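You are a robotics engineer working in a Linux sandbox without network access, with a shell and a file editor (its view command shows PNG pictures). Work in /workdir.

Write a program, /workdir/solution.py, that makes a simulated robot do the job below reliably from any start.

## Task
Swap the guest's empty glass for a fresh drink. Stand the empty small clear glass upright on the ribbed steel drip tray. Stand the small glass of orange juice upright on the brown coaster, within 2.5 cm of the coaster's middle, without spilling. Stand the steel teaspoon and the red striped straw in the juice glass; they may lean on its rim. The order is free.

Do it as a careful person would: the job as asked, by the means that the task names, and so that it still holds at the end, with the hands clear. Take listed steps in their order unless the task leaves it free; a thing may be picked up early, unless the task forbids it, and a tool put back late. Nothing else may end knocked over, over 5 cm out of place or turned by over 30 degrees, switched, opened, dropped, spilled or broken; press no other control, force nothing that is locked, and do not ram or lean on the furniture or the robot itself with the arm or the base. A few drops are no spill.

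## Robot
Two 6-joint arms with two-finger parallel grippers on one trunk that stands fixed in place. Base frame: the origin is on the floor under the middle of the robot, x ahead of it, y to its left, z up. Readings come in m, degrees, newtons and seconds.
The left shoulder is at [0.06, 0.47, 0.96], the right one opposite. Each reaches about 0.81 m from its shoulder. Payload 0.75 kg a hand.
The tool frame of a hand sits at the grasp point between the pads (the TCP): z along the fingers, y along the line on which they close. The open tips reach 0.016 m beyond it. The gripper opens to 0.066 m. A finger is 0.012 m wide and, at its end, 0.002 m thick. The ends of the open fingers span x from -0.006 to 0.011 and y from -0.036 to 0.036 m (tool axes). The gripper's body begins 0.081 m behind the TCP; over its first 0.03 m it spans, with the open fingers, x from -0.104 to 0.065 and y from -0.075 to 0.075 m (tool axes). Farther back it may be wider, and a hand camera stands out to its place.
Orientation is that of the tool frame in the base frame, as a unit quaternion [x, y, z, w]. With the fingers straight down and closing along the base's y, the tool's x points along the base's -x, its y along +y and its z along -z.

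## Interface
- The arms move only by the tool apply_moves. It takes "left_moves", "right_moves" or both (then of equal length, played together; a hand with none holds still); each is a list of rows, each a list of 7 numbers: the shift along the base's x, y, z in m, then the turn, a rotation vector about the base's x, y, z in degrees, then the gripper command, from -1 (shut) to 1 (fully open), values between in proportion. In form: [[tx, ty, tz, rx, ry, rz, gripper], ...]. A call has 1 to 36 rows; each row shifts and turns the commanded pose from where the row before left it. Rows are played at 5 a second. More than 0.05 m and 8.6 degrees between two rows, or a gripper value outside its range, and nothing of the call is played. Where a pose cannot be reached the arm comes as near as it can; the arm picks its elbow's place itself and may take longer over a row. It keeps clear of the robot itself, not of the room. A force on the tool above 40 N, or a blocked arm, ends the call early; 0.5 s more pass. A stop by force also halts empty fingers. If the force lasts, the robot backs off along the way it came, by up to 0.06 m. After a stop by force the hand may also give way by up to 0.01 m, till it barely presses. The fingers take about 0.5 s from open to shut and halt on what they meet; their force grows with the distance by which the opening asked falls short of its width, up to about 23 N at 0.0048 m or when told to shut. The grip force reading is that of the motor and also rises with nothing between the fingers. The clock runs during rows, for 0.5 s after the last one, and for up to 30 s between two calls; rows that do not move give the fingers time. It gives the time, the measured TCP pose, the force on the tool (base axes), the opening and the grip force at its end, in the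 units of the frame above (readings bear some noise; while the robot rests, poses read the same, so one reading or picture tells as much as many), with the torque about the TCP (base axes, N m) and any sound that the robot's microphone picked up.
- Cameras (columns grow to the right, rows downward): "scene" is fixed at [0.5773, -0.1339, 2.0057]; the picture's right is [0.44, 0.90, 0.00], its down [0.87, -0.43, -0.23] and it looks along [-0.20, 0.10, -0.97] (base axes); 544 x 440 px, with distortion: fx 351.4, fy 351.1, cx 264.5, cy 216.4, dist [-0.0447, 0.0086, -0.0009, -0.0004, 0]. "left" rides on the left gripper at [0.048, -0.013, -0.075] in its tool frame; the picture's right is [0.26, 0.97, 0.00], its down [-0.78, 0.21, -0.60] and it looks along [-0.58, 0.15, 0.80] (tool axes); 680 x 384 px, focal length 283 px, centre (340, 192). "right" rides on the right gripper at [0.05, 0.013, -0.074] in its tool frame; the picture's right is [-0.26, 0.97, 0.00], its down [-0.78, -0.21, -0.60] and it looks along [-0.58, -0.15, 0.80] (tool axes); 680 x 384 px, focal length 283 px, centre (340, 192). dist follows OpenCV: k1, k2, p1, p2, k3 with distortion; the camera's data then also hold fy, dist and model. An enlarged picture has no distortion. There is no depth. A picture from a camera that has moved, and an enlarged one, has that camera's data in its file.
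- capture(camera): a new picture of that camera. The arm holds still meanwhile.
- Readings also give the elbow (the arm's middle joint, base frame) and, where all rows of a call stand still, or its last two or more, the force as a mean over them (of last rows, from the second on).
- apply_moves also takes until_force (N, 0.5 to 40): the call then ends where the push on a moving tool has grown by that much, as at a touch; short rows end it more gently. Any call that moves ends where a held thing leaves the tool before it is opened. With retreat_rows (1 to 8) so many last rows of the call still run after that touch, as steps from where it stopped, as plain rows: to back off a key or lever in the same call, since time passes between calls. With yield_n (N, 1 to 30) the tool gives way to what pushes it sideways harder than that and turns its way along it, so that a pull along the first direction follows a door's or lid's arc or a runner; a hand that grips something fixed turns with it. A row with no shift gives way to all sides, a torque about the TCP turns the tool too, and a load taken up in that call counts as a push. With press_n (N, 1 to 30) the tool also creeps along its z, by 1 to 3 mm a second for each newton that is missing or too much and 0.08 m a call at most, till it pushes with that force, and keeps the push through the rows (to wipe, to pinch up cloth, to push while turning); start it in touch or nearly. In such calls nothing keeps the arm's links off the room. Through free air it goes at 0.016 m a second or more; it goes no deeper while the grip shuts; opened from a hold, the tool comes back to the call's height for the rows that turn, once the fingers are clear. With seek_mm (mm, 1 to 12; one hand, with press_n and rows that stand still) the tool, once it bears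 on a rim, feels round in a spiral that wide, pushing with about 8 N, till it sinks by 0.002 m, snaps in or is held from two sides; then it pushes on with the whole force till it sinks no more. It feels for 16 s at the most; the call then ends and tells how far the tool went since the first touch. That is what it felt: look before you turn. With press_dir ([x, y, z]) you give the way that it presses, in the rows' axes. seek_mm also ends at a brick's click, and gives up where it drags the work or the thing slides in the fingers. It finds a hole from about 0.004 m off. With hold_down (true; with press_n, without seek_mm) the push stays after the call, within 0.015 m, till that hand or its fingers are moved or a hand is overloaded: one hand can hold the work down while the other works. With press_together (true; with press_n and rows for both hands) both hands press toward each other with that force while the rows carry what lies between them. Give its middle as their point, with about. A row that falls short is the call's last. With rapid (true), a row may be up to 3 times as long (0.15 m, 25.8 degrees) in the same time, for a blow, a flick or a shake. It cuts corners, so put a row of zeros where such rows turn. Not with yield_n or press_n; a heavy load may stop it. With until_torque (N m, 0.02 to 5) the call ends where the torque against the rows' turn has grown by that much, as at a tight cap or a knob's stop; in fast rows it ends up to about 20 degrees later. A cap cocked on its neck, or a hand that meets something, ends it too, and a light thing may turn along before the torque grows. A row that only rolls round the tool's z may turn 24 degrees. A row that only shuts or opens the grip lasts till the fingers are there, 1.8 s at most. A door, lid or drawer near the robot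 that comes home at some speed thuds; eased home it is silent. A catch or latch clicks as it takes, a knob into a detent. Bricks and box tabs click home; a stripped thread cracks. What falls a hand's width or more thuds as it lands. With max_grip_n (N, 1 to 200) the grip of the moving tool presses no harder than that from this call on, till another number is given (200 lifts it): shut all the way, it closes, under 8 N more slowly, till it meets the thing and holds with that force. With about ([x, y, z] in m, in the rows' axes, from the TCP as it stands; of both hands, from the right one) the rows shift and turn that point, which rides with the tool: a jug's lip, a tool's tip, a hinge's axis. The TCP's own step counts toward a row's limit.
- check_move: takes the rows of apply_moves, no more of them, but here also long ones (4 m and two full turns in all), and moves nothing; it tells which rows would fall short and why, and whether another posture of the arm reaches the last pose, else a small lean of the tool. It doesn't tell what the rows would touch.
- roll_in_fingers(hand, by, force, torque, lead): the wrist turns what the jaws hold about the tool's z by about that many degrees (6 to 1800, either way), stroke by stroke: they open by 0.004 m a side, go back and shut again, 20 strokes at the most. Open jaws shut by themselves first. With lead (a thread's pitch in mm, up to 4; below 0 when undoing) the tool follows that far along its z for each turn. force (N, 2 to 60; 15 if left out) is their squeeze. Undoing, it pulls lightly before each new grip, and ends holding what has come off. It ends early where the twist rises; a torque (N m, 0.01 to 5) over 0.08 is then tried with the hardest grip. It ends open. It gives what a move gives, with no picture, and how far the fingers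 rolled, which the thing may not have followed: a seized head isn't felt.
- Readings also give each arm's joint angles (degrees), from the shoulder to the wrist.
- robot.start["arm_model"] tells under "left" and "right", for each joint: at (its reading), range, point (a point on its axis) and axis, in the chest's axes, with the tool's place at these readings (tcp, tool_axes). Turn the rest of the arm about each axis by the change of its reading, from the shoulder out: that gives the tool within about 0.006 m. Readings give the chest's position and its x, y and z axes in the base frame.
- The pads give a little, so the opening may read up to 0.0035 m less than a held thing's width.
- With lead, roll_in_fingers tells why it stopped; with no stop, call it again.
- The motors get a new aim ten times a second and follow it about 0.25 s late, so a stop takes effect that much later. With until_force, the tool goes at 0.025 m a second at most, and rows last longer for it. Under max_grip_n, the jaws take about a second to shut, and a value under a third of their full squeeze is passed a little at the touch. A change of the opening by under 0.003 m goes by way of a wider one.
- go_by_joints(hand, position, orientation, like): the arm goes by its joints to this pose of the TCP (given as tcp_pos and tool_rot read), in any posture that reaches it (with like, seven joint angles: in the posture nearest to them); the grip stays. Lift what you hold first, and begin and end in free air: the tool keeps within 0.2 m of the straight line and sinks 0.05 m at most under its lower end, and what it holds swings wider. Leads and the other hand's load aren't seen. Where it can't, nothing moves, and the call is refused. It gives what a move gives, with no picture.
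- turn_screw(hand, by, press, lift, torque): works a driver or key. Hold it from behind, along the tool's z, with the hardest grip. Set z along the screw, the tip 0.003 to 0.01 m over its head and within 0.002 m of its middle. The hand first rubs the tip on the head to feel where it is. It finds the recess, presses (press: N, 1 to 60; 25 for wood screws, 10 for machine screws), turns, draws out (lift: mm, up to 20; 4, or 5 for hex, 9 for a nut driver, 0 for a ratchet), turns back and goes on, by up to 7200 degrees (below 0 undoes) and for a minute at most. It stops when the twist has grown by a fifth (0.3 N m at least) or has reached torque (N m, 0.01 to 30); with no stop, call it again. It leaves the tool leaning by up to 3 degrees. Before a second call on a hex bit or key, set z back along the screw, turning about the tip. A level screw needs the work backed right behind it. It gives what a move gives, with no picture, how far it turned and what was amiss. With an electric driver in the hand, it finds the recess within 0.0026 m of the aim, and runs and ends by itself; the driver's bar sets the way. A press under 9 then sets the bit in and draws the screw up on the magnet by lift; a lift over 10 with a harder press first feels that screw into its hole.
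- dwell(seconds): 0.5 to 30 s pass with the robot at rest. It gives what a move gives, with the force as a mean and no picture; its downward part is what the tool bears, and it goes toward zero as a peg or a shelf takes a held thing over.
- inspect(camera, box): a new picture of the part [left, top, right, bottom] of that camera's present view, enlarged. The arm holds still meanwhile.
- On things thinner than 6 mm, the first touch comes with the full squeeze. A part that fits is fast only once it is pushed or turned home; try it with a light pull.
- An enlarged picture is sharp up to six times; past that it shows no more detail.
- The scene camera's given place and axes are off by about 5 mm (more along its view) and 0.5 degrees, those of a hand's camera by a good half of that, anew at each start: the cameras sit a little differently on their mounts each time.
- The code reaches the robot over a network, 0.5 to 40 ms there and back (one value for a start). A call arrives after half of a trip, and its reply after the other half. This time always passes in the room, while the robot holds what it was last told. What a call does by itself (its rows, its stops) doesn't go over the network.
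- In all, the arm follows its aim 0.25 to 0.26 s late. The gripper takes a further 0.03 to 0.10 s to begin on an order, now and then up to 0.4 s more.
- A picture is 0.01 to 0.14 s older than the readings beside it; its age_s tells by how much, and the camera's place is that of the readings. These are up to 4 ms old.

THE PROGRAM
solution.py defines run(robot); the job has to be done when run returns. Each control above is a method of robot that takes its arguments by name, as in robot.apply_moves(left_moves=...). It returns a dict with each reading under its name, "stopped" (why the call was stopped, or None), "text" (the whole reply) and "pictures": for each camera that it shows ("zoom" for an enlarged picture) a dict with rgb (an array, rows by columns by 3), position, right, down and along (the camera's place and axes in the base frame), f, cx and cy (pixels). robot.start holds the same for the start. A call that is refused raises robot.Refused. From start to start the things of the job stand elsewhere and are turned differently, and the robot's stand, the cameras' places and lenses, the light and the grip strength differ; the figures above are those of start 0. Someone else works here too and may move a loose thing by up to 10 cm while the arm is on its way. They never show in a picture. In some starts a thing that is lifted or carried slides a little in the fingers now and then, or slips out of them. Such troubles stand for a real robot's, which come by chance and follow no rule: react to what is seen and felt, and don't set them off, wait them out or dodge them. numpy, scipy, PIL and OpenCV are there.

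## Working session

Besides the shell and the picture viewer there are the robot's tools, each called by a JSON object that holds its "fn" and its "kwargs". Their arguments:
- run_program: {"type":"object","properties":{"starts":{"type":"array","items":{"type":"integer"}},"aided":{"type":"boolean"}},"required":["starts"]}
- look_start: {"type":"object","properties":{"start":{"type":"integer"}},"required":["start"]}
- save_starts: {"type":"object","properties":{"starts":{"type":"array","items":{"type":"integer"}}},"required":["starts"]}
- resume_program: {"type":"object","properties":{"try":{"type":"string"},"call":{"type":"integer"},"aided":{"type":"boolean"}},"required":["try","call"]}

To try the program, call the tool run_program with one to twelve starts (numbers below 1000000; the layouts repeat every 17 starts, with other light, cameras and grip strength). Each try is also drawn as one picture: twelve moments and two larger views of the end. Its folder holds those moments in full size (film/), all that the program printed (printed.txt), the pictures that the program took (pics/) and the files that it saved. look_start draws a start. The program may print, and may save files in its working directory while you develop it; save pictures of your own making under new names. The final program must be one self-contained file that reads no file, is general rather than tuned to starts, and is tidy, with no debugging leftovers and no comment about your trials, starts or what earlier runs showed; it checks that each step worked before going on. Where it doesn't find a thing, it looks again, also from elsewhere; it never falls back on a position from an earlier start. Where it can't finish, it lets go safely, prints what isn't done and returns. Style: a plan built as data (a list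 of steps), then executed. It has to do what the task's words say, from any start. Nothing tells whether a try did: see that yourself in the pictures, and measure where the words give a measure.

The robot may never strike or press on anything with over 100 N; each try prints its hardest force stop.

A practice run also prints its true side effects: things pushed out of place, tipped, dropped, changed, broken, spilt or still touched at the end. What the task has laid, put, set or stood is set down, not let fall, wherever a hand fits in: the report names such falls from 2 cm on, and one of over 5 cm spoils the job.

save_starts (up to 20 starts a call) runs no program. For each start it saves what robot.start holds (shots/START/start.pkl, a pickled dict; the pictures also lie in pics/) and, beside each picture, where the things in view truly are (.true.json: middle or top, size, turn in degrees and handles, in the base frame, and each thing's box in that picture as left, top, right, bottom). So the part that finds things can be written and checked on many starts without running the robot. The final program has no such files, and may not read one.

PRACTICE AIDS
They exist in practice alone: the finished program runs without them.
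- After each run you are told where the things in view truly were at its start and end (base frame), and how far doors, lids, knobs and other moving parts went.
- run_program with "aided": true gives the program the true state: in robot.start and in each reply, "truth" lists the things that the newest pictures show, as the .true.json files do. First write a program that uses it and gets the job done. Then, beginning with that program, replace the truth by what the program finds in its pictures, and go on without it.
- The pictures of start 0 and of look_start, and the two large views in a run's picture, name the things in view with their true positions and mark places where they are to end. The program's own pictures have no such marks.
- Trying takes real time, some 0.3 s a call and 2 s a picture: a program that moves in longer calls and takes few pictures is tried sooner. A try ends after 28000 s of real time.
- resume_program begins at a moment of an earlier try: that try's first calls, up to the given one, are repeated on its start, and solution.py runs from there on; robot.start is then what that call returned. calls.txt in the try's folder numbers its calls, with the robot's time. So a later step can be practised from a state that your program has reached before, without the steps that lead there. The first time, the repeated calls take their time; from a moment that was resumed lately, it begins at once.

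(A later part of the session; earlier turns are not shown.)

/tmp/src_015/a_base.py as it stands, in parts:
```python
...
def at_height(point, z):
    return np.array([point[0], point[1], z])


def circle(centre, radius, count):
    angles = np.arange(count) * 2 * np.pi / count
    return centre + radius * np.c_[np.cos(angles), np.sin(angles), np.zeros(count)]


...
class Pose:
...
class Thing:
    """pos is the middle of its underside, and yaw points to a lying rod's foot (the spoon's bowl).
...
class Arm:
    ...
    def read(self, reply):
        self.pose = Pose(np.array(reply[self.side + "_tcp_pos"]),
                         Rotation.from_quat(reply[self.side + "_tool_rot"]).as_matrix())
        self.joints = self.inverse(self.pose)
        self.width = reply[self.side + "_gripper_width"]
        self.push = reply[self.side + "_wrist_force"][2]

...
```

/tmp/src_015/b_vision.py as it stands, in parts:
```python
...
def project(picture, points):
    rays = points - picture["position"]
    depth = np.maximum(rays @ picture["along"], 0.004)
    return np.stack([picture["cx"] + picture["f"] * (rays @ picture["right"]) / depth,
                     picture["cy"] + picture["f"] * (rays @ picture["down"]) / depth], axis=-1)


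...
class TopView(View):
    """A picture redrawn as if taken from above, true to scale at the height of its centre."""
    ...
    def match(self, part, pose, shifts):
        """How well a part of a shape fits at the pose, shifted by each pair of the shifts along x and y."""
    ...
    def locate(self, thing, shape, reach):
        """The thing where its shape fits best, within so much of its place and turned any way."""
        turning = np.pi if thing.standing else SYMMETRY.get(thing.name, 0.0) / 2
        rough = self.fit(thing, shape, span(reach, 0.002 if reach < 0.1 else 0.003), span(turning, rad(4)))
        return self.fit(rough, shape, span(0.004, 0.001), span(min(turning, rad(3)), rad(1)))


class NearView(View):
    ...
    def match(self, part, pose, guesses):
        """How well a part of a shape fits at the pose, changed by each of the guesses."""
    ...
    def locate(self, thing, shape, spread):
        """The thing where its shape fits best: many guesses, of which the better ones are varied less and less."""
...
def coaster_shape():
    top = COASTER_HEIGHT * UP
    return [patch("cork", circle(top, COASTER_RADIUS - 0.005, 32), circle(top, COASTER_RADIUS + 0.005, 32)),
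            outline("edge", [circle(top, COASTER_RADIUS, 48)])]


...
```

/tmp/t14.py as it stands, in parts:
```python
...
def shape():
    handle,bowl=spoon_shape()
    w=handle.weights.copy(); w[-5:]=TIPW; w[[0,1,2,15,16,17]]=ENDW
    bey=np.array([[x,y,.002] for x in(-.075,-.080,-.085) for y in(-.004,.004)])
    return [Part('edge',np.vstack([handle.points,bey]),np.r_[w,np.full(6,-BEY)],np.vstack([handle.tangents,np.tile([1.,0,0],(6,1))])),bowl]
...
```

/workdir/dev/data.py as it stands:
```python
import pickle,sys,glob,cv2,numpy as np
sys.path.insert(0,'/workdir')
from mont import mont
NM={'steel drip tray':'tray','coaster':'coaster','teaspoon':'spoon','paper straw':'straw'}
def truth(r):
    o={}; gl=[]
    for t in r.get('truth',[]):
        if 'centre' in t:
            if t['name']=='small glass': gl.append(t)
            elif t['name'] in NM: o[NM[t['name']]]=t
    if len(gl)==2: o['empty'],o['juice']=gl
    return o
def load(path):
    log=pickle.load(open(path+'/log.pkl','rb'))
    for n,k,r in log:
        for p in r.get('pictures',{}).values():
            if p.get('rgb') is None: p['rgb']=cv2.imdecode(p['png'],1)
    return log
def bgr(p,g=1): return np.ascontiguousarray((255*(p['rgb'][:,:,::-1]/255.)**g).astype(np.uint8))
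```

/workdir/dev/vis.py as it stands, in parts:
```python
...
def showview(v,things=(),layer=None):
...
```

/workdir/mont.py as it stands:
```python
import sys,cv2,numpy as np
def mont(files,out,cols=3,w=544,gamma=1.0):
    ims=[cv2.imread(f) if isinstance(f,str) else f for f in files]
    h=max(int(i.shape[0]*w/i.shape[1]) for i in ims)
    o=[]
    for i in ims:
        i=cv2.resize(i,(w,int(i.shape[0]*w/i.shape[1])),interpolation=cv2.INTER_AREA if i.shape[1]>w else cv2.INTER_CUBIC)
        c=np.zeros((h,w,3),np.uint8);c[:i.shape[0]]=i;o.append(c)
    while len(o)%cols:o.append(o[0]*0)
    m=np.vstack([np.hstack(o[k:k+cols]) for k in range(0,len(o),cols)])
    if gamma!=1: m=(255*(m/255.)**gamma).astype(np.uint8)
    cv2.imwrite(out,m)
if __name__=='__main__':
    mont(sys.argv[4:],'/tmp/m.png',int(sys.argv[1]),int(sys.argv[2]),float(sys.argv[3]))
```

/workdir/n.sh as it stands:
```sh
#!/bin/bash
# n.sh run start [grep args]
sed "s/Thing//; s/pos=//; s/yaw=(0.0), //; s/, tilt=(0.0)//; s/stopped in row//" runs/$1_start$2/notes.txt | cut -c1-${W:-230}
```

{"fn": "run_program", "kwargs": {"starts": [137,138,141,142,145,146,147,148,149,151,143,152], "aided": true}}

```text
start 137: the program ran to its end; ended at 275 s after 185 calls; force stops 0; side effects: none; picture: runs/018_start137/film.png
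truly, at the start (base frame, m): small glass middle [0.46, 0.144, 0.949], turned -90.0 degrees; steel drip tray middle [0.614, 0.279, 0.905], turned -174.0 degrees; small glass middle [0.435, -0.067, 0.943], turned -152.0 degrees; coaster middle [0.46, 0.144, 0.903], turned -90.0 degrees; teaspoon middle [0.596, -0.103, 0.907], turned -151.0 degrees; small glass top [0.435, -0.067, 0.908], turned -152.0 degrees; paper straw middle [0.529, -0.282, 0.903], turned -118.0 degrees
truly, at the end (base frame, m): small glass middle [0.607, 0.276, 0.954], turned -48.0 degrees; steel drip tray middle [0.614, 0.279, 0.905], turned -174.0 degrees; small glass middle [0.457, 0.149, 0.949], turned -175.0 degrees; coaster middle [0.461, 0.143, 0.903], turned -90.0 degrees; teaspoon middle [0.453, 0.131, 0.971], turned 100.0 degrees; small glass top [0.457, 0.149, 0.914], turned -175.0 degrees; paper straw middle [0.44, 0.131, 1.001], turned -139.0 degrees
all done

start 138: the program ran to its end; ended at 283 s after 198 calls; force stops 0; side effects: none; picture: runs/018_start138/film.png
truly, at the start (base frame, m): small glass middle [0.46, 0.256, 0.949], turned -90.0 degrees; steel drip tray middle [0.552, 0.464, 0.905], turned 44.0 degrees; small glass middle [0.516, 0.079, 0.943], turned -48.0 degrees; coaster middle [0.46, 0.256, 0.903], turned -90.0 degrees; teaspoon middle [0.5, -0.014, 0.907], turned 0.0 degrees; small glass top [0.516, 0.079, 0.908], turned -48.0 degrees; paper straw middle [0.552, -0.2, 0.903], turned 51.0 degrees
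truly, at the end (base frame, m): small glass middle [0.543, 0.451, 0.954], turned -68.0 degrees; steel drip tray middle [0.552, 0.464, 0.905], turned 44.0 degrees; small glass middle [0.458, 0.257, 0.949], turned -31.0 degrees; coaster middle [0.46, 0.256, 0.903], turned -90.0 degrees; teaspoon middle [0.472, 0.243, 0.972], turned 111.0 degrees; small glass top [0.458, 0.257, 0.914], turned -31.0 degrees; paper straw middle [0.489, 0.271, 0.995], turned 18.0 degrees
stand the teaspoon in the juice: the spoon is not under the hand
all done

start 141: the program ran to its end; ended at 265 s after 184 calls; force stops 0; side effects: none; picture: runs/018_start141/film.png
truly, at the start (base frame, m): small glass middle [0.46, -0.014, 0.949], turned -90.0 degrees; steel drip tray middle [0.612, 0.231, 0.905], turned 88.0 degrees; small glass middle [0.577, -0.159, 0.943], turned 12.0 degrees; coaster middle [0.46, -0.014, 0.903], turned -90.0 degrees; teaspoon middle [0.541, -0.301, 0.907], turned 173.0 degrees; small glass top [0.577, -0.159, 0.908], turned 12.0 degrees; paper straw middle [0.594, -0.365, 0.903], turned -2.0 degrees
truly, at the end (base frame, m): small glass middle [0.608, 0.221, 0.954], turned -68.0 degrees; steel drip tray middle [0.612, 0.231, 0.905], turned 88.0 degrees; small glass middle [0.456, -0.013, 0.949], turned 22.0 degrees; coaster middle [0.461, -0.015, 0.903], turned -90.0 degrees; teaspoon middle [0.458, 0.005, 0.971], turned -110.0 degrees; small glass top [0.456, -0.013, 0.914], turned 22.0 degrees; paper straw middle [0.443, 0.004, 1.003], turned -43.0 degrees
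all done

start 142: the program ran to its end; ended at 232 s after 159 calls; force stops 0; side effects: none; picture: runs/018_start142/film.png
truly, at the start (base frame, m): small glass middle [0.46, 0.093, 0.949], turned -90.0 degrees; steel drip tray middle [0.487, 0.337, 0.905], turned -114.0 degrees; small glass middle [0.416, -0.064, 0.943], turned -106.0 degrees; coaster middle [0.46, 0.093, 0.903], turned -90.0 degrees; teaspoon middle [0.517, -0.194, 0.907], turned 34.0 degrees; small glass top [0.416, -0.064, 0.908], turned -106.0 degrees; paper straw middle [0.511, -0.33, 0.903], turned 24.0 degrees
truly, at the end (base frame, m): small glass middle [0.496, 0.344, 0.954], turned -81.0 degrees; steel drip tray middle [0.487, 0.337, 0.905], turned -114.0 degrees; small glass middle [0.465, 0.097, 0.949], turned -118.0 degrees; coaster middle [0.46, 0.092, 0.903], turned -90.0 degrees; teaspoon middle [0.458, 0.112, 0.97], turned -59.0 degrees; small glass top [0.465, 0.097, 0.914], turned -118.0 degrees; paper straw middle [0.427, 0.093, 1.0], turned -10.0 degrees
all done

start 145: the program ran to its end; ended at 334 s after 218 calls; force stops 0; side effects: none; picture: runs/018_start145/film.png
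truly, at the start (base frame, m): small glass middle [0.41, 0.178, 0.949], turned -90.0 degrees; steel drip tray middle [0.574, 0.415, 0.905], turned 147.0 degrees; small glass middle [0.54, 0.093, 0.943], turned -54.0 degrees; coaster middle [0.41, 0.178, 0.903], turned -90.0 degrees; teaspoon middle [0.514, -0.061, 0.907], turned -42.0 degrees; small glass top [0.54, 0.093, 0.908], turned -54.0 degrees; paper straw middle [0.504, -0.187, 0.903], turned 6.0 degrees
truly, at the end (base frame, m): small glass middle [0.564, 0.429, 0.954], turned -66.0 degrees; steel drip tray middle [0.574, 0.415, 0.905], turned 147.0 degrees; small glass middle [0.415, 0.183, 0.949], turned -70.0 degrees; coaster middle [0.41, 0.177, 0.903], turned -90.0 degrees; teaspoon middle [0.42, 0.166, 0.971], turned 123.0 degrees; small glass top [0.415, 0.183, 0.914], turned -70.0 degrees; paper straw middle [0.393, 0.16, 1.004], turned 47.0 degrees
stand the teaspoon in the juice: the spoon has moved
stand the teaspoon in the juice: the fingers missed the spoon
all done

start 146: the program ran to its end; ended at 308 s after 300 calls; force stops 0; side effects: none; picture: runs/018_start146/film.png
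truly, at the start (base frame, m): small glass middle [0.585, 0.14, 0.949], turned -90.0 degrees; steel drip tray middle [0.603, 0.42, 0.905], turned 153.0 degrees; small glass middle [0.469, -0.084, 0.943], turned 70.0 degrees; coaster middle [0.585, 0.14, 0.903], turned -90.0 degrees; teaspoon middle [0.64, -0.144, 0.907], turned -157.0 degrees; small glass top [0.469, -0.084, 0.908], turned 70.0 degrees; paper straw middle [0.592, -0.286, 0.903], turned -128.0 degrees
truly, at the end (base frame, m): small glass middle [0.591, 0.419, 0.954], turned -73.0 degrees; steel drip tray middle [0.603, 0.42, 0.905], turned 153.0 degrees; small glass middle [0.469, -0.084, 0.943], turned 70.0 degrees; coaster middle [0.585, 0.14, 0.903], turned -90.0 degrees; teaspoon middle [0.485, -0.088, 0.964], turned 160.0 degrees; small glass top [0.469, -0.084, 0.908], turned 70.0 degrees; paper straw middle [0.479, -0.119, 0.992], turned -58.0 degrees
stand the empty glass on the drip tray: the empty is not under the hand
stand the juice on the coaster: the hand cameras do not show the coaster
stand the juice on the coaster: the hand cameras do not show the coaster
stand the juice on the coaster: the coaster is nowhere to be seen
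stand the juice on the coaster: the coaster is nowhere to be seen
stand the juice on the coaster: the coaster is nowhere to be seen
stand the juice on the coaster: the coaster is nowhere to be seen
not done: stand the juice on the coaster

start 147: the program ran to its end; ended at 342 s after 231 calls; force stops 0; side effects: none; picture: runs/018_start147/film.png
truly, at the start (base frame, m): small glass middle [0.46, 0.249, 0.949], turned -90.0 degrees; steel drip tray middle [0.607, 0.442, 0.905], turned -154.0 degrees; small glass middle [0.588, 0.089, 0.943], turned -5.0 degrees; coaster middle [0.46, 0.249, 0.903], turned -90.0 degrees; teaspoon middle [0.539, -0.075, 0.907], turned -105.0 degrees; small glass top [0.588, 0.089, 0.908], turned -5.0 degrees; paper straw middle [0.534, -0.227, 0.903], turned 5.0 degrees
truly, at the end (base frame, m): small glass middle [0.621, 0.441, 0.954], turned -55.0 degrees; steel drip tray middle [0.607, 0.442, 0.905], turned -154.0 degrees; small glass middle [0.461, 0.239, 0.949], turned 14.0 degrees; coaster middle [0.461, 0.249, 0.903], turned -90.0 degrees; teaspoon middle [0.476, 0.229, 0.971], turned 128.0 degrees; small glass top [0.461, 0.239, 0.914], turned 14.0 degrees; paper straw middle [0.482, 0.252, 1.001], turned 32.0 degrees
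all done

start 148: the program ran to its end; ended at 287 s after 191 calls; force stops 0; side effects: none; picture: runs/018_start148/film.png
truly, at the start (base frame, m): small glass middle [0.375, 0.14, 0.949], turned -90.0 degrees; steel drip tray middle [0.519, 0.295, 0.905], turned 84.0 degrees; small glass middle [0.498, -0.028, 0.943], turned -159.0 degrees; coaster middle [0.375, 0.14, 0.903], turned -90.0 degrees; teaspoon middle [0.528, -0.139, 0.907], turned 163.0 degrees; small glass top [0.498, -0.028, 0.908], turned -159.0 degrees; paper straw middle [0.53, -0.272, 0.903], turned -144.0 degrees
truly, at the end (base frame, m): small glass middle [0.52, 0.328, 0.954], turned -61.0 degrees; steel drip tray middle [0.519, 0.295, 0.905], turned 84.0 degrees; small glass middle [0.363, 0.141, 0.949], turned -159.0 degrees; coaster middle [0.376, 0.142, 0.903], turned -90.0 degrees; teaspoon middle [0.347, 0.146, 0.971], turned -4.0 degrees; small glass top [0.363, 0.141, 0.914], turned -159.0 degrees; paper straw middle [0.348, 0.107, 1.0], turned -135.0 degrees
all done

start 149: the program ran to its end; ended at 253 s after 181 calls; force stops 0; side effects: none; picture: runs/018_start149/film.png
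truly, at the start (base frame, m): small glass middle [0.46, -0.045, 0.949], turned -90.0 degrees; steel drip tray middle [0.459, 0.134, 0.905], turned -174.0 degrees; small glass middle [0.558, -0.133, 0.943], turned -99.0 degrees; coaster middle [0.46, -0.045, 0.903], turned -90.0 degrees; teaspoon middle [0.487, -0.323, 0.907], turned 10.0 degrees; small glass top [0.558, -0.133, 0.908], turned -99.0 degrees; paper straw middle [0.588, -0.468, 0.903], turned 17.0 degrees
truly, at the end (base frame, m): small glass middle [0.441, 0.135, 0.954], turned -103.0 degrees; steel drip tray middle [0.459, 0.134, 0.905], turned -174.0 degrees; small glass middle [0.461, -0.048, 0.949], turned -61.0 degrees; coaster middle [0.46, -0.044, 0.903], turned -90.0 degrees; teaspoon middle [0.47, -0.031, 0.971], turned -98.0 degrees; small glass top [0.461, -0.048, 0.914], turned -61.0 degrees; paper straw middle [0.433, -0.024, 0.998], turned -54.0 degrees
stand the teaspoon in the juice: the spoon is not under the hand
all done

start 151: the program ran to its end; ended at 307 s after 204 calls; force stops 0; side effects: none; picture: runs/018_start151/film.png
truly, at the start (base frame, m): small glass middle [0.46, -0.006, 0.949], turned -90.0 degrees; steel drip tray middle [0.473, 0.198, 0.905], turned -171.0 degrees; small glass middle [0.501, -0.133, 0.943], turned 121.0 degrees; coaster middle [0.46, -0.006, 0.903], turned -90.0 degrees; teaspoon middle [0.569, -0.286, 0.907], turned -13.0 degrees; small glass top [0.501, -0.133, 0.908], turned 121.0 degrees; paper straw middle [0.551, -0.407, 0.903], turned -48.0 degrees
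truly, at the end (base frame, m): small glass middle [0.478, 0.204, 0.954], turned -60.0 degrees; steel drip tray middle [0.473, 0.198, 0.905], turned -171.0 degrees; small glass middle [0.457, -0.001, 0.949], turned 119.0 degrees; coaster middle [0.461, -0.005, 0.903], turned -90.0 degrees; teaspoon middle [0.464, -0.019, 0.972], turned 139.0 degrees; small glass top [0.457, -0.001, 0.914], turned 119.0 degrees; paper straw middle [0.444, -0.028, 0.997], turned 67.0 degrees
stand the teaspoon in the juice: the spoon has moved
all done

start 143: the program ran to its end; ended at 265 s after 187 calls; force stops 0; side effects: none; picture: runs/018_start143/film.png
truly, at the start (base frame, m): small glass middle [0.41, 0.021, 0.949], turned -90.0 degrees; steel drip tray middle [0.429, 0.212, 0.905], turned 2.0 degrees; small glass middle [0.391, -0.158, 0.943], turned -67.0 degrees; coaster middle [0.41, 0.021, 0.903], turned -90.0 degrees; teaspoon middle [0.56, -0.218, 0.907], turned -123.0 degrees; paper straw middle [0.541, -0.324, 0.903], turned 173.0 degrees
truly, at the end (base frame, m): small glass middle [0.414, 0.215, 0.954], turned -80.0 degrees; steel drip tray middle [0.429, 0.212, 0.905], turned 2.0 degrees; small glass middle [0.403, 0.02, 0.949], turned -47.0 degrees; coaster middle [0.411, 0.022, 0.903], turned -90.0 degrees; teaspoon middle [0.404, 0.037, 0.97], turned -104.0 degrees; small glass top [0.403, 0.02, 0.914], turned -47.0 degrees; paper straw middle [0.38, 0.021, 1.003], turned 177.0 degrees
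all done

start 152: the program ran to its end; ended at 238 s after 157 calls; force stops 0; side effects: none; picture: runs/018_start152/film.png
truly, at the start (base frame, m): small glass middle [0.46, 0.135, 0.949], turned -90.0 degrees; steel drip tray middle [0.547, 0.433, 0.905], turned -178.0 degrees; small glass middle [0.426, 0.012, 0.943], turned 52.0 degrees; coaster middle [0.46, 0.135, 0.903], turned -90.0 degrees; teaspoon middle [0.528, -0.073, 0.907], turned 1.0 degrees; small glass top [0.426, 0.012, 0.908], turned 52.0 degrees; paper straw middle [0.508, -0.354, 0.903], turned -138.0 degrees
truly, at the end (base frame, m): small glass middle [0.542, 0.438, 0.954], turned -51.0 degrees; steel drip tray middle [0.547, 0.433, 0.905], turned -178.0 degrees; small glass middle [0.464, 0.132, 0.949], turned 50.0 degrees; coaster middle [0.46, 0.135, 0.903], turned -90.0 degrees; teaspoon middle [0.453, 0.117, 0.97], turned 35.0 degrees; small glass top [0.464, 0.132, 0.914], turned 50.0 degrees; paper straw middle [0.455, 0.099, 0.995], turned -95.0 degrees
all done
```

```bash
cd /workdir; W=200 ./n.sh 018 146 | cut -c1-200 | head -40; python3 dev/shut.py 018 | head -8; ls runs/018_start146/pics | head -30
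```

```text
[15 7s c9] look ('tray', ([0.598, 0.419, 0.9  ]), yaw=(-0.453), score=1.343, tilt=(0.0, 0.0, 0.0)) | true [0.603, 0.42, 0.905] yaw 153.0 tilt 0 z [0.9, 0.911]
[16 7s c10] look None | true [0.585, 0.14, 0.903] yaw -90.0 tilt 0 z [0.9, 0.906]
[17 7s c11] look ('juice', ([ 0.47 , -0.091,  0.9  ]), score=1.703, tilt=(0.0, 0.0, 0.0)) | true [0.469, -0.084, 0.943] yaw 70.0 tilt 0 z [0.9, 0.985]
[20 7s c13] look ('empty', ([0.584, 0.35 , 0.911]), score=1.238, tilt=(0.0, 0.0, 0.0)) | true [0.585, 0.14, 0.949] yaw -90.0 tilt 0 z [0.906, 0.991]
[21 7s c18] look ('straw', ([ 0.596, -0.293,  0.9  ]), yaw=(0.890), score=1.615, tilt=(0.0, 0.0, 0.0)) | true [0.592, -0.286, 0.903] yaw -128.0 tilt 0 z [0.9, 0.906]
[22 7s c34] look ('spoon', ([ 0.643, -0.151,  0.9  ]), yaw=(-2.722), score=1.826, tilt=(0.0, 0.0, 0.0)) | true [0.64, -0.144, 0.907] yaw -157.0 tilt 0 z [0.9, 0.914]
[22 7s c35] glass empty left side 1 tilt 20 cost 0.4
[24 44s c36] hand ('empty', ([0.575 , 0.368, 0.910]), yaw=(-0.000), score=0.361, tilt=((-0.089), (-0.148), 0.0)) tcp [0.572, 0.352, 1.031] miss [-1, 0, -10] w 66.1 | true [0.585, 0.14, 0.949] yaw -90.
[24 44s c36] TROUBLE the empty is not under the hand | true [0.585, 0.14, 0.949] yaw -90.0 tilt 0 z [0.906, 0.991]
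[26 50s c37] look ('tray', ([0.602, 0.416, 0.9  ]), yaw=(-0.436), score=1.357, tilt=(0.0, 0.0, 0.0)) | true [0.603, 0.42, 0.905] yaw 153.0 tilt 0 z [0.9, 0.911]
[39 50s c38] look None | true [0.585, 0.14, 0.903] yaw -90.0 tilt 0 z [0.9, 0.906]
[40 50s c38] look ('juice', ([ 0.47, -0.09,  0.9 ]), score=1.678, tilt=(0.0, 0.0, 0.0)) | true [0.469, -0.084, 0.943] yaw 70.0 tilt 0 z [0.9, 0.985]
[44 50s c40] look ('empty', ([0.59 , 0.134, 0.9  ]), score=1.216, tilt=(0.0, 0.0, 0.0)) | true [0.585, 0.14, 0.949] yaw -90.0 tilt 0 z [0.906, 0.991]
[45 50s c40] look ('straw', ([ 0.594, -0.295,  0.9  ]), yaw=(0.907), score=1.521, tilt=(0.0, 0.0, 0.0)) | true [0.592, -0.286, 0.903] yaw -128.0 tilt 0 z [0.9, 0.906]
[46 50s c40] look ('spoon', ([ 0.643, -0.151,  0.9  ]), yaw=(-2.722), score=1.824, tilt=(0.0, 0.0, 0.0)) | true [0.64, -0.144, 0.907] yaw -157.0 tilt 0 z [0.9, 0.914]
[46 50s c41] glass empty left side 1 tilt 36 cost 1.2
[48 59s c43] hand ('empty', ([0.578, 0.135, 0.908]), yaw=(-0.000), score=0.611, tilt=((0.069), (-0.052), 0.0)) tcp [0.549, 0.157, 1.019] miss [-2, -1, -11] w 66.1 | true [0.585, 0.14, 0.949] yaw -90.0
[50 62s c45] hand ('empty', ([0.577, 0.136, 0.907]), yaw=(-0.000), score=0.632, tilt=((0.055), (-0.069), 0.0)) tcp [0.547, 0.155, 1.032] miss [1, -1, -6] w 66.1 | true [0.585, 0.14, 0.949] yaw -90.0 t
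[53 69s c45] before shut tcp [0.594, 0.168, 0.978] miss [-1, 0, -1] w 45.5 | true [0.585, 0.14, 0.949] yaw -90.0 tilt 0 z [0.906, 0.991]
[54 70s c45] shut tcp [0.594, 0.167, 0.978] miss [0, -1, 0] w 5.9 | true [0.579, 0.144, 0.951] yaw -104.0 tilt 7 z [0.903, 1.0]
[55 72s c45] lifted tcp [0.596, 0.174, 1.008] miss [2, 0, -9] w 5.9 | true [0.58, 0.151, 0.982] yaw -103.0 tilt 7 z [0.934, 1.029]
[56 73s c45] under way tcp [0.595, 0.205, 1.016] miss [1, 0, -1] w 5.9 | true [0.58, 0.181, 0.989] yaw -101.0 tilt 7 z [0.941, 1.037]
[57 74s c45] under way tcp [0.593, 0.262, 1.02] miss [-1, 0, 2] w 5.9 | true [0.581, 0.235, 0.992] yaw -95.0 tilt 7 z [0.944, 1.041]
[58 76s c45] under way tcp [0.593, 0.327, 1.02] miss [0, -1, 3] w 5.8 | true [0.585, 0.298, 0.993] yaw -89.0 tilt 8 z [0.945, 1.041]
[59 77s c45] under way tcp [0.592, 0.391, 1.02] miss [0, 0, 3] w 5.8 | true [0.587, 0.361, 0.993] yaw -83.0 tilt 8 z [0.945, 1.041]
[60 78s c45] under way tcp [0.59, 0.439, 1.018] miss [-1, 0, 1] w 5.8 | true [0.588, 0.408, 0.99] yaw -78.0 tilt 7 z [0.942, 1.038]
[61 79s c45] under way tcp [0.59, 0.455, 1.016] miss [-1, 1, -1] w 5.8 | true [0.589, 0.424, 0.989] yaw -77.0 tilt 7 z [0.941, 1.037]
[61 79s c45] carried tcp [0.59, 0.455, 1.016] miss [-1, 1, -1] w 5.8 | true [0.589, 0.424, 0.989] yaw -77.0 tilt 7 z [0.941, 1.037]
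[73 88s c45] open tcp [0.591, 0.451, 0.984] miss [0, -1, 1] w 39.8 | true [0.591, 0.419, 0.954] yaw -73.0 tilt 0 z [0.911, 0.996]
[76 93s c45] look ('tray', ([0.602, 0.416, 0.9  ]), yaw=(-0.436), score=1.285, tilt=(0.0, 0.0, 0.0)) | true [0.603, 0.42, 0.905] yaw 153.0 tilt 0 z [0.9, 0.911]
[89 93s c46] look None | true [0.585, 0.14, 0.903] yaw -90.0 tilt 0 z [0.9, 0.906]
[90 93s c46] look ('juice', ([ 0.47, -0.09,  0.9 ]), score=1.732, tilt=(0.0, 0.0, 0.0)) | true [0.469, -0.084, 0.943] yaw 70.0 tilt 0 z [0.9, 0.985]
[91 93s c47] look ('empty', ([0.593, 0.417, 0.911]), score=1.929, tilt=(0.0, 0.0, 0.0)) | true [0.591, 0.419, 0.954] yaw -73.0 tilt 0 z [0.911, 0.996]
[92 93s c47] look ('straw', ([ 0.596, -0.293,  0.9  ]), yaw=(0.890), score=1.524, tilt=(0.0, 0.0, 0.0)) | true [0.592, -0.286, 0.903] yaw -128.0 tilt 0 z [0.9, 0.906]
[93 93s c47] look ('spoon', ([ 0.643, -0.151,  0.9  ]), yaw=(-2.722), score=1.823, tilt=(0.0, 0.0, 0.0)) | true [0.64, -0.144, 0.907] yaw -157.0 tilt 0 z [0.9, 0.914]
[107 118s c48] sweep ('coaster', ([0.606 , 0.140, 0.9       ]), score=0.805, tilt=(0.0, 0.0, 0.0)) | true [0.585, 0.14, 0.903] yaw -90.0 tilt 0 z [0.9, 0.906]
[107 118s c48] TROUBLE the hand cameras do not show the coaster | true [0.469, -0.084, 0.943] yaw 70.0 tilt 0 z [0.9, 0.985]
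[108 118s c48] look ('tray', ([0.601, 0.417, 0.9  ]), yaw=(-0.436), score=1.293, tilt=(0.0, 0.0, 0.0)) | true [0.603, 0.42, 0.905] yaw 153.0 tilt 0 z [0.9, 0.911]
[121 118s c49] look None | true [0.585, 0.14, 0.903] yaw -90.0 tilt 0 z [0.9, 0.906]
[122 118s c49] look ('juice', ([ 0.47, -0.09,  0.9 ]), score=1.732, tilt=(0.0, 0.0, 0.0)) | true [0.469, -0.084, 0.943] yaw 70.0 tilt 0 z [0.9, 0.985]
deep tilt n | before f,s | shut f,s | open f,s | err f,s | tilt w
1 10 5 [  5. -36.  -2.  -1.  -1.  -1.  -5.  -4.   3.   4.] sd [ 4.  3.  2.  3.  4.  4.  6. 17.  1.  0.]
1 20 4 [  3. -37.  -2.  -0.   1.  -2.  -0.  -2.   5.   4.] sd [ 4.  3.  4.  2.  4.  2. 11.  3.  2.  1.]
1 28 6 [  2. -39.  -5.   1.  -2.  -0.  -1.   2.   4.   5.] sd [2. 2. 1. 2. 3. 4. 1. 4. 2. 0.]
1 36 7 [  4. -38.  -7.   1.  -3.   1.  -3.  -2.   5.   6.] sd [3. 6. 1. 2. 4. 4. 7. 7. 3. 1.]
1 44 1 [  6. -35.  -8.   1.  -6. -10.  -6. -13.   5.   6.] sd [0. 0. 0. 0. 0. 0. 0. 0. 0. 0.]
[ 36.   1.   1.   4. -46.  -8.   1.  -6.   4.  -5.   2.   2.   7.]
[ 28.   1.  -1.   0. -41.  -4.  -2.  -2.  -4.  -2.   0.   1.   5.]
000_left.json
000_left.png
000_right.json
000_right.png
000_scene.json
000_scene.png
004_zoom.json
004_zoom.png
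005_zoom.json
005_zoom.png
006_zoom.json
006_zoom.png
007_zoom.json
007_zoom.png
008_zoom.json
008_zoom.png
009_zoom.json
009_zoom.png
010_zoom.json
010_zoom.png
011_zoom.json
011_zoom.png
012_zoom.json
012_zoom.png
013_zoom.json
013_zoom.png
014_zoom.json
014_zoom.png
015_zoom.json
015_zoom.png
```

View /workdir/runs/018_start146/film.png

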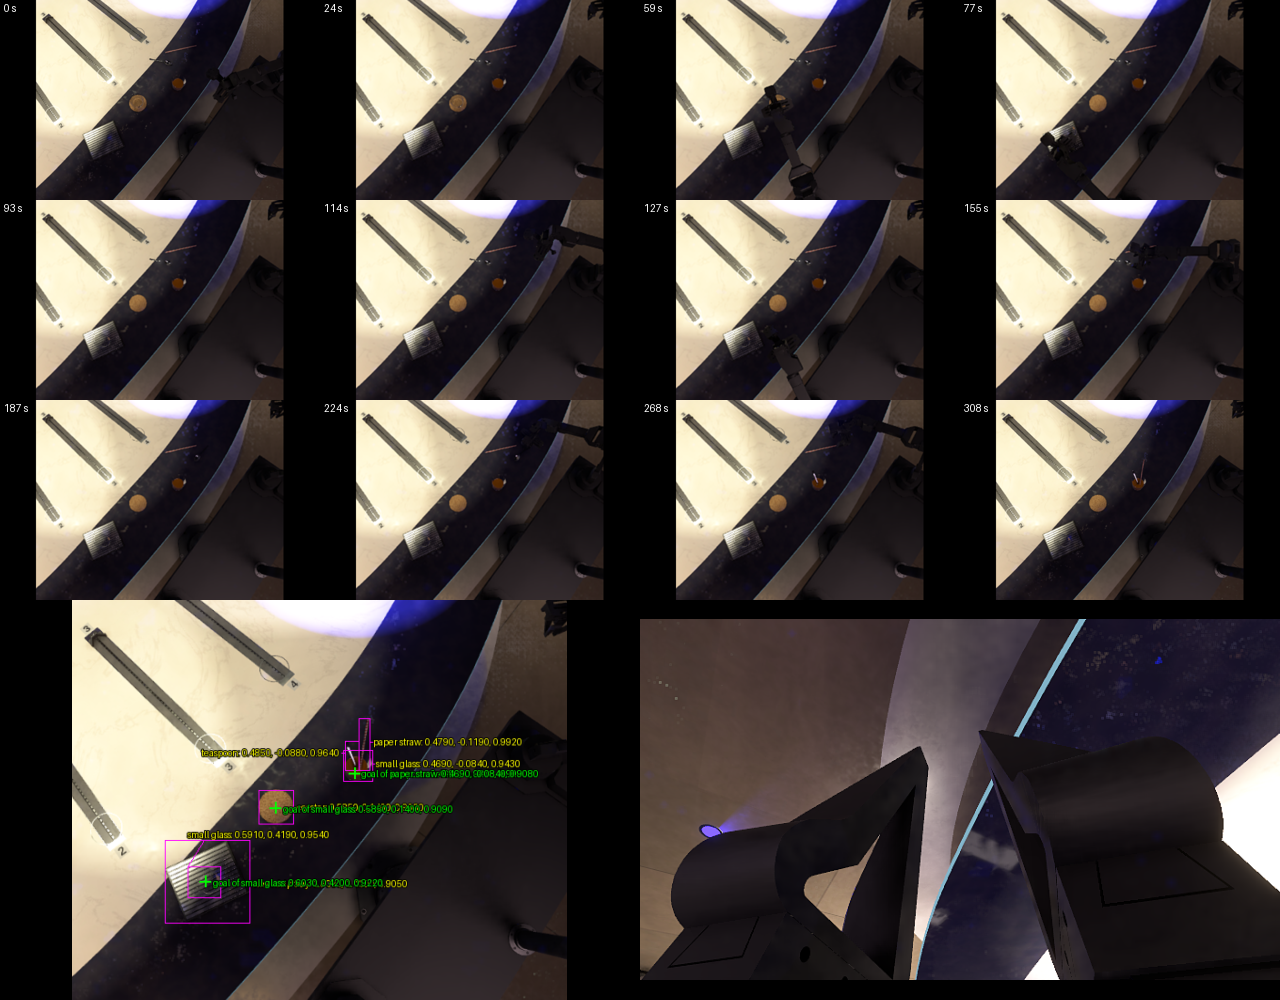

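```bash
cd /workdir; cat dev/vis.py | head -30; cat > /tmp/c.py <<'E'
exec(open('/workdir/dev/vis.py').read())
L=load('runs/018_start146')
for i,(n,k,r) in enumerate(L[:95]):
    t=r.get('_tag')
    if t and t['kind']=='close' and t['thing']['name']=='coaster':
        print(i,t['thing']['pos'].round(3),round(t['thing']['score'],2),t['found']['pos'].round(3),round(t['found']['score'],2))
        p=r['pictures']['zoom']; c=np.array([.588,.134,.906])
        v=TopView(p,c,.09,.0007); m=v.middle
        print([v.match(part,Pose(t['found']['pos'],np.eye(3)),np.zeros(1)).item() for part in coaster_shape()], v.rgb[m-30:m+30,m-30:m+30].mean((0,1)), v.rgb[m+85:m+95,m-5:m+5].mean((0,1)))
E
python3 /tmp/c.py
```

```text
import sys,time; sys.path.insert(0,'/workdir/dev')
from data import *
for f in ('a_base','b_vision','c_plan'): exec(open(f'/workdir/src/{f}.py').read())
def tthings(r): return {n:Thing(n,at_height(t['centre'],t['foot_top_z'][0]),rad(t['yaw'])*(n in SYMMETRY)) for n,t in truth(r).items()}
def showview(v,things=(),layer=None):
    im=np.ascontiguousarray((255*(v.rgb[:,:,::-1]/255.)**.6*(.3+.7*v.seen[...,None])).astype(np.uint8))
    if layer=='edge':
        e=v.layers['edge']; im=cv2.cvtColor(np.dstack([(np.angle(e)/np.pi*90+90),0*e.real+255,abs(e)*255]).astype(np.uint8),cv2.COLOR_HSV2BGR)
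    elif layer: im=np.ascontiguousarray((255*np.dstack([v.layers['cork'],v.layers['orange'],v.layers['red']])).astype(np.uint8))
    for t,shape,col in things:
        for part in shape:
            c=(v.flatten(Pose(t.pos,about_z(t.yaw)).turned(turn(getattr(t,'tilt',0)*heading(angle_of(v.centre-v.eye)+np.pi/2)),v.centre).to_base(part.points[part.weights>0]))-v.centre)/v.cell+v.middle
            for r,q,_ in c: cv2.circle(im,(int(round(q)),int(round(r))),1,col,-1)
    return np.ascontiguousarray(im[::-1,::-1])
def finger_corners(pose,opening):
    lo,hi=hand_boxes(opening)
    return [pose.to_base(np.array(list(product(*zip(a,b))))) for a,b in zip(lo[4:],hi[4:])]
def pose_of(r,side): return Pose(np.array(r[side+'_tcp_pos']),Rotation.from_quat(r[side+'_tool_rot']).as_matrix())
import re
def hand_samples(run,s):
    log=load(f'runs/{run}_start{s}'); out=[]; names=[]
    for l in open(f'runs/{run}_start{s}/printed.txt'):
        m=re.match(r'\[(\d+) \d+s\] (glass|rod) (\w+)',l)
        if m: names.append((int(m[1]),m[3]))
    for i,(n,k,r) in enumerate(log):
        if n=='capture' and k['camera']!='scene':
            name=[b for a,b in names if a<i][-1]; T=tthings(r); T2=tthings(log[i+1][2])
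            if name in T: out.append((s,i,name,T[name],r['pictures'][k['camera']],log[i+1][2]['pictures']['zoom'],pose_of(log[i-1][2],k['camera'])))
    return out
def dataset(kind):
```

```bash
cd /workdir; cat build.sh; ls -la runs/018_start146/solution.py; grep -c "_tag" runs/018_start146/solution.py; cat dev/data.py; python3 - <<'E'
exec(open('/workdir/dev/vis.py').read())
L=load('runs/018_start146')
print([(i,n,r.get('_tag',{}).get('thing',{}).get('name')) for i,(n,k,r) in enumerate(L[:24])])
E
```

```text
#!/bin/bash
cd /workdir; cat src/a_base.py src/b_vision.py src/c_plan.py src/d_job.py $1 dev/harness.py > solution.py; python3 -c "import solution"
-rw-r--r-- 1 agent agent 68992 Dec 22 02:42 runs/018_start146/solution.py
1
import pickle,sys,glob,cv2,numpy as np
sys.path.insert(0,'/workdir')
from mont import mont
NM={'steel drip tray':'tray','coaster':'coaster','teaspoon':'spoon','paper straw':'straw'}
def truth(r):
    o={}; gl=[]
    for t in r.get('truth',[]):
        if 'centre' in t:
            if t['name']=='small glass': gl.append(t)
            elif t['name'] in NM: o[NM[t['name']]]=t
    if len(gl)==2: o['empty'],o['juice']=gl
    return o
def load(path):
    log=pickle.load(open(path+'/log.pkl','rb'))
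    for n,k,r in log:
        for p in r.get('pictures',{}).values():
            if p.get('rgb') is None: p['rgb']=cv2.imdecode(p['png'],1)
    return log
def bgr(p,g=1): return np.ascontiguousarray((255*(p['rgb'][:,:,::-1]/255.)**g).astype(np.uint8))
[(0, 'start', None), (1, 'apply_moves', None), (2, 'apply_moves', None), (3, 'inspect', None), (4, 'inspect', None), (5, 'inspect', None), (6, 'inspect', None), (7, 'inspect', None), (8, 'inspect', None), (9, 'inspect', None), (10, 'inspect', None), (11, 'inspect', None), (12, 'inspect', None), (13, 'inspect', None), (14, 'inspect', None), (15, 'inspect', None), (16, 'inspect', None), (17, 'inspect', None), (18, 'inspect', None), (19, 'inspect', None), (20, 'inspect', None), (21, 'inspect', None), (22, 'inspect', None), (23, 'apply_moves', None)]
```

```bash
cd /workdir; sed -i "s/t=r.get('_tag')/t=k.get('_tag')/" /tmp/c.py; python3 /tmp/c.py; grep -c "halfway down" runs/018_start146/solution.py; cat dev/mkset.py | head -40; ls dev /tmp/*.pkl
```

```text
16 [ 0.473 -0.119  0.9  ] 0.49 [ 0.471 -0.118  0.9  ] 0.51
[0.20000000298023224, 0.20000000298023224] [39.       47.999996 73.      ] [41.41933  49.208614 75.383415]
39 [ 0.473 -0.119  0.9  ] 0.49 [ 0.471 -0.118  0.9  ] 0.51
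[0.20000000298023224, 0.20000000298023224] [38. 47. 73.] [41.05186 49.00593 75.33853]
89 [ 0.473 -0.119  0.9  ] 0.49 [ 0.471 -0.118  0.9  ] 0.5
[0.20000000298023224, 0.20000000298023224] [39.999996 47.       74.      ] [41.722218 48.932125 75.44962 ]
1
exec(open('dev/vis.py').read())
S=dict(near=[],close=[],tile=[],rod=[],glass=[],lean=[],entry=[])
for d in sorted(sum([glob.glob(f'runs/{r}_start*') for r in sys.argv[1:]],[])):
    log=load(d); last={}
    for i,(n,k,r) in enumerate(log):
        tr=truth(r); last={**last,**tr}
        g=k.get('_tag')
        if not g: continue
        p=dict(r['pictures']['zoom']); p['rgb']=None
        kind=g['kind'].rstrip('2')
        if kind in S: S[kind].append(dict(g,run=d[5:],i=i,pic=p,truth=dict(last),arm=k.get('_arm')))
pickle.dump(S,open('/tmp/set.pkl','wb')); print({k:len(v) for k,v in S.items()})
/tmp/hand.pkl
/tmp/set.pkl
/tmp/trays.pkl

dev:
along.py
carry.py
chain.py
collect.py
data.py
drop.py
e1.py
e2.py
ed.py
ev_empty.py
ev_empty2.py
ev_glass.py
ev_hand.py
ev_lean.py
ev_lean2.py
ev_rod.py
ev_rod2.py
ev_spoon.py
ev_spoon2.py
ev_straw.py
ev_tray.py
ev_tray2.py
ev_tray3.py
exp_eval.py
exp_spoon.py
foot.py
grasps.py
harness.py
jerr.py
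jfit.py
lean.py
lib0.py
log.py
mkset.py
moves.py
near_rod.py
ov.py
pinch.py
plantest.py
plantest2.py
put.py
reach.py
release.py
replay.py
shift.py
show_glass.py
show_hand.py
show_tray.py
shut.py
slide.py
truth_eyes.py
vis.py
```

```bash
cd /workdir; cat > /tmp/c.py <<'E'
exec(open('/workdir/dev/vis.py').read())
L=load('runs/018_start146')
ims=[]
for i in list(range(3,15))+list(range(77,89)):
    p=L[i][2]['pictures']['zoom']; c=np.array([.588,.134,.906])
    px=project(p,c)
    if 80<px[0]<460 and 80<px[1]<360:
        v=TopView(p,c,.09,.0007); m=v.middle
        s=v.locate(Thing('coaster',c*[1,1,0]+[0,0,.9]),coaster_shape(),.02)
        print(i,s.pos,round(s.score,2),[round(v.match(part,Pose(s.pos,np.eye(3)),np.zeros(1)).item(),2) for part in coaster_shape()], v.rgb[m-30:m+30,m-30:m+30].mean((0,1)), v.rgb[m+85:m+95,m-5:m+5].mean((0,1)))
        ims+=[showview(v),np.dstack([(255*v.layers['cork']).astype(np.uint8)]*3)[::-1,::-1]]
cv2.imwrite('/tmp/o.png',np.hstack(ims[:2]+ims[-2:]))
E
python3 /tmp/c.py
```

```text
6 [0.587 0.136 0.9  ] 0.11 [0.01, 1.23] [167.54948 164.5202  119.40102] [ 72.98505   91.061584 116.69497 ]
12 [0.586 0.136 0.9  ] 0.11 [0.01, 1.23] [97.67355 93.45398 67.21963] [38.00358  49.228825 65.46083 ]
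13 [0.587 0.136 0.9  ] 0.11 [0.01, 1.23] [97.72224 93.56178 67.16808] [37.85889  48.786045 65.10805 ]
80 [0.587 0.136 0.9  ] 0.11 [0.01, 1.27] [204.49306 211.93355 158.67592] [ 74.632286  92.13804  118.68841 ]
86 [0.587 0.136 0.9  ] 0.11 [0.01, 1.24] [130.43321 124.89472  86.506  ] [38.793297 49.902645 66.54558 ]
87 [0.587 0.136 0.9  ] 0.11 [0.01, 1.26] [130.34004  124.797806  86.449165] [38.838573 49.71779  66.62992 ]
```

View /tmp/o.png

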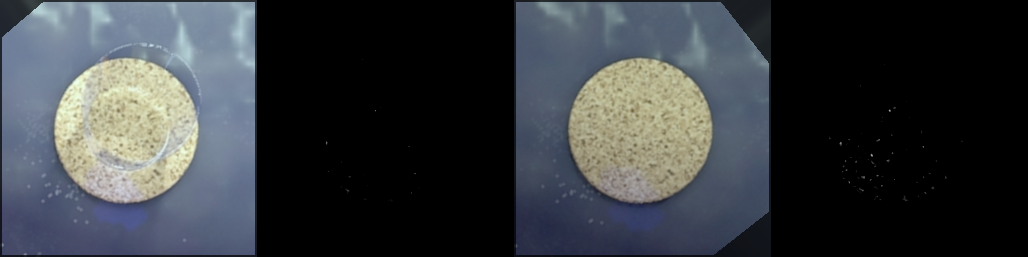

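```bash
cd /workdir; cat > dev/colours.py <<'E'
exec(open('/workdir/dev/vis.py').read())
out=[]; seen=set()
for d in sorted(glob.glob('runs/01[0-8]_start*')+glob.glob('runs/009_start*'),reverse=True):
    s=int(d.split('start')[1])
    if s in seen or '016_' in d: continue
    try: log=pickle.load(open(d+'/log.pkl','rb'))
    except Exception: continue
    seen.add(s); T={}
    for n,k,r in log[:3]: T.update(truth(r))
    if len(T)<6: continue
    pics=[(i,r['pictures']['zoom']) for i,(n,k,r) in enumerate(log[:26]) if n=='inspect' and k['camera']=='scene' and not any(x[0]=='apply_moves' for x in log[4:i])]
    out.append(dict(start=s,run=d,T=T,pics=pics,whole=log[0][2]['pictures']))
pickle.dump(out,open('/tmp/first.pkl','wb')); print(len(out))
E
python3 dev/colours.py; cat > /tmp/c2.py <<'E'
exec(open('/workdir/dev/vis.py').read())
D=pickle.load(open('/tmp/first.pkl','rb')); R=[]
for e in D:
    row={}
    for i,p in e['pics'][:12]:
        p['rgb']=cv2.imdecode(p['png'],1)
        for name,z,rad_ in (('coaster',.906,.03),('juice',.945,.015)):
            c=at_height(e['T'][name]['centre'],z); px=project(p,c)
            if 70<px[0]<474 and 70<px[1]<370:
                def col(r0): 
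                    q=project(p,np.vstack([circle(c,r0*k,24) for k in (.8,.9,1)])).astype(int).clip(0,[543,439]); return np.median(p['rgb'][q[:,1],q[:,0]],axis=0)+4
                a,b=col(rad_),col(.08); row.setdefault(name,[]).append([a[0],a[1]/a[0],a[2]/a[0],b[0],b[1]/b[0],b[2]/b[0]])
        p['rgb']=None
    if len(row)==2: R.append([e['start'],e['start']%17,*np.median(row['coaster'],0),*np.median(row['juice'],0)[:3]])
R=np.array(R); np.set_printoptions(precision=2,suppress=True,linewidth=200); print(len(R))
print('start lay | coaster r g b | around r g b | juice r g b')
for q in (0,5,25,50,75,95,100): print(q,np.percentile(R[:,2:],q,axis=0))
print(R[np.argsort(R[:,3])][np.r_[:4,-10:0]]); print(R[np.argsort(R[:,4])][-6:]); print(R[np.argsort(R[:,10])][-6:]); print(R[np.argsort(R[:,9])][:4])
E
python3 /tmp/c2.py
```

```text
94
94
start lay | coaster r g b | around r g b | juice r g b
0 [ 80.     0.6    0.46  24.     0.73   0.95 105.     0.48   0.02]
5 [ 93.55   0.65   0.51  31.31   0.76   1.04 122.54   0.5    0.03]
25 [114.69   0.67   0.55  38.     0.79   1.12 154.25   0.52   0.04]
50 [129.38   0.68   0.58  45.5    0.81   1.18 173.75   0.53   0.05]
75 [143.38   0.7    0.62  50.81   0.83   1.3  195.94   0.55   0.07]
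95 [169.7    0.74   0.66  62.     0.89   1.42 228.01   0.63   0.14]
100 [207.5    0.97   0.79  74.75   1.24   1.72 251.5    0.68   0.2 ]
[[123.     4.   177.5    0.6    0.48  62.     0.73   1.06 232.5    0.48   0.06]
 [113.    11.   138.25   0.63   0.46  47.     0.77   1.   176.5    0.53   0.03]
 [ 96.    11.   111.25   0.64   0.52  37.     0.76   1.08 174.     0.53   0.07]
 [ 38.     4.   131.     0.65   0.55  41.     0.79   1.19 160.5    0.5    0.1 ]
 [ 78.    10.   192.25   0.72   0.49  62.     0.87   1.01 226.     0.51   0.05]
 [118.    16.   138.     0.72   0.55  50.     0.86   1.07 191.5    0.56   0.02]
 [129.    10.   130.     0.72   0.49  51.5    0.87   0.97 171.     0.49   0.04]
 [ 41.     7.   125.75   0.72   0.59  40.     0.85   1.19 164.5    0.54   0.05]
 [ 74.     6.   129.     0.73   0.6   41.     0.85   1.3  194.75   0.55   0.07]
 [ 95.    10.   122.5    0.76   0.53  48.5    0.9    1.01 151.5    0.51   0.03]
 [ 44.    10.   122.5    0.77   0.51  45.     0.96   1.08 130.75   0.53   0.04]
 [ 61.    10.   179.25   0.78   0.61  74.75   0.94   1.15 148.75   0.54   0.07]
 [ 76.     8.   100.25   0.84   0.74  32.     1.07   1.72 157.     0.68   0.09]
 [146.    10.   109.     0.97   0.79  40.     1.24   1.62 109.75   0.68   0.05]]
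[[ 62.    11.   119.5    0.68   0.65  42.     0.83   1.48 164.5    0.57   0.04]
 [ 55.     4.   132.     0.69   0.67  46.     0.82   1.5  177.75   0.53   0.1 ]
 [107.     5.   133.5    0.68   0.69  50.     0.82   1.39 251.5    0.59   0.04]
 [ 67.    16.   133.5    0.7    0.69  50.     0.85   1.48 202.     0.56   0.08]
 [ 76.     8.   100.25   0.84   0.74  32.     1.07   1.72 157.     0.68   0.09]
 [146.    10.   109.     0.97   0.79  40.     1.24   1.62 109.75   0.68   0.05]]
[[ 79.    11.    99.     0.68   0.63  35.5    0.78   1.22 217.25   0.61   0.13]
 [106.     4.   131.     0.68   0.56  45.     0.8    1.11 163.     0.52   0.15]
 [130.    11.   161.5    0.7    0.64  54.     0.85   1.39 231.75   0.67   0.17]
 [147.    11.   145.     0.68   0.59  55.75   0.8    1.09 224.75   0.67   0.19]
 [148.    12.   107.5    0.66   0.59  36.     0.82   1.22 130.     0.57   0.19]
 [ 45.    11.   165.     0.65   0.61  60.     0.81   1.33 239.     0.67   0.2 ]]
[[123.     4.   177.5    0.6    0.48  62.     0.73   1.06 232.5    0.48   0.06]
 [129.    10.   130.     0.72   0.49  51.5    0.87   0.97 171.     0.49   0.04]
 [ 32.    15.   140.     0.66   0.56  47.     0.77   1.19 134.     0.49   0.06]
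 [100.    15.   108.5    0.67   0.58  38.     0.74   1.11 129.     0.5    0.04]]
```

```bash
cd /workdir; cat > /tmp/c3.py <<'E'
exec(open('/workdir/dev/vis.py').read())
D={e['start']:e for e in pickle.load(open('/tmp/first.pkl','rb'))}
rows=[]
for s in (146,129,76,127):
    w=D[s]['whole']; z=cv2.imdecode(D[s]['pics'][3][1]['png'],1)
    ims=[cv2.imdecode(w[c]['png'],1) for c in ('scene','left','right')]+[z]
    rows.append(np.hstack([cv2.resize(i[:,:,::-1],(int(i.shape[1]*200/i.shape[0]),200),interpolation=cv2.INTER_AREA) for i in ims]))
cv2.imwrite('/tmp/o.png',np.vstack(rows))
E
python3 /tmp/c3.py
```

```text
(no output)
```

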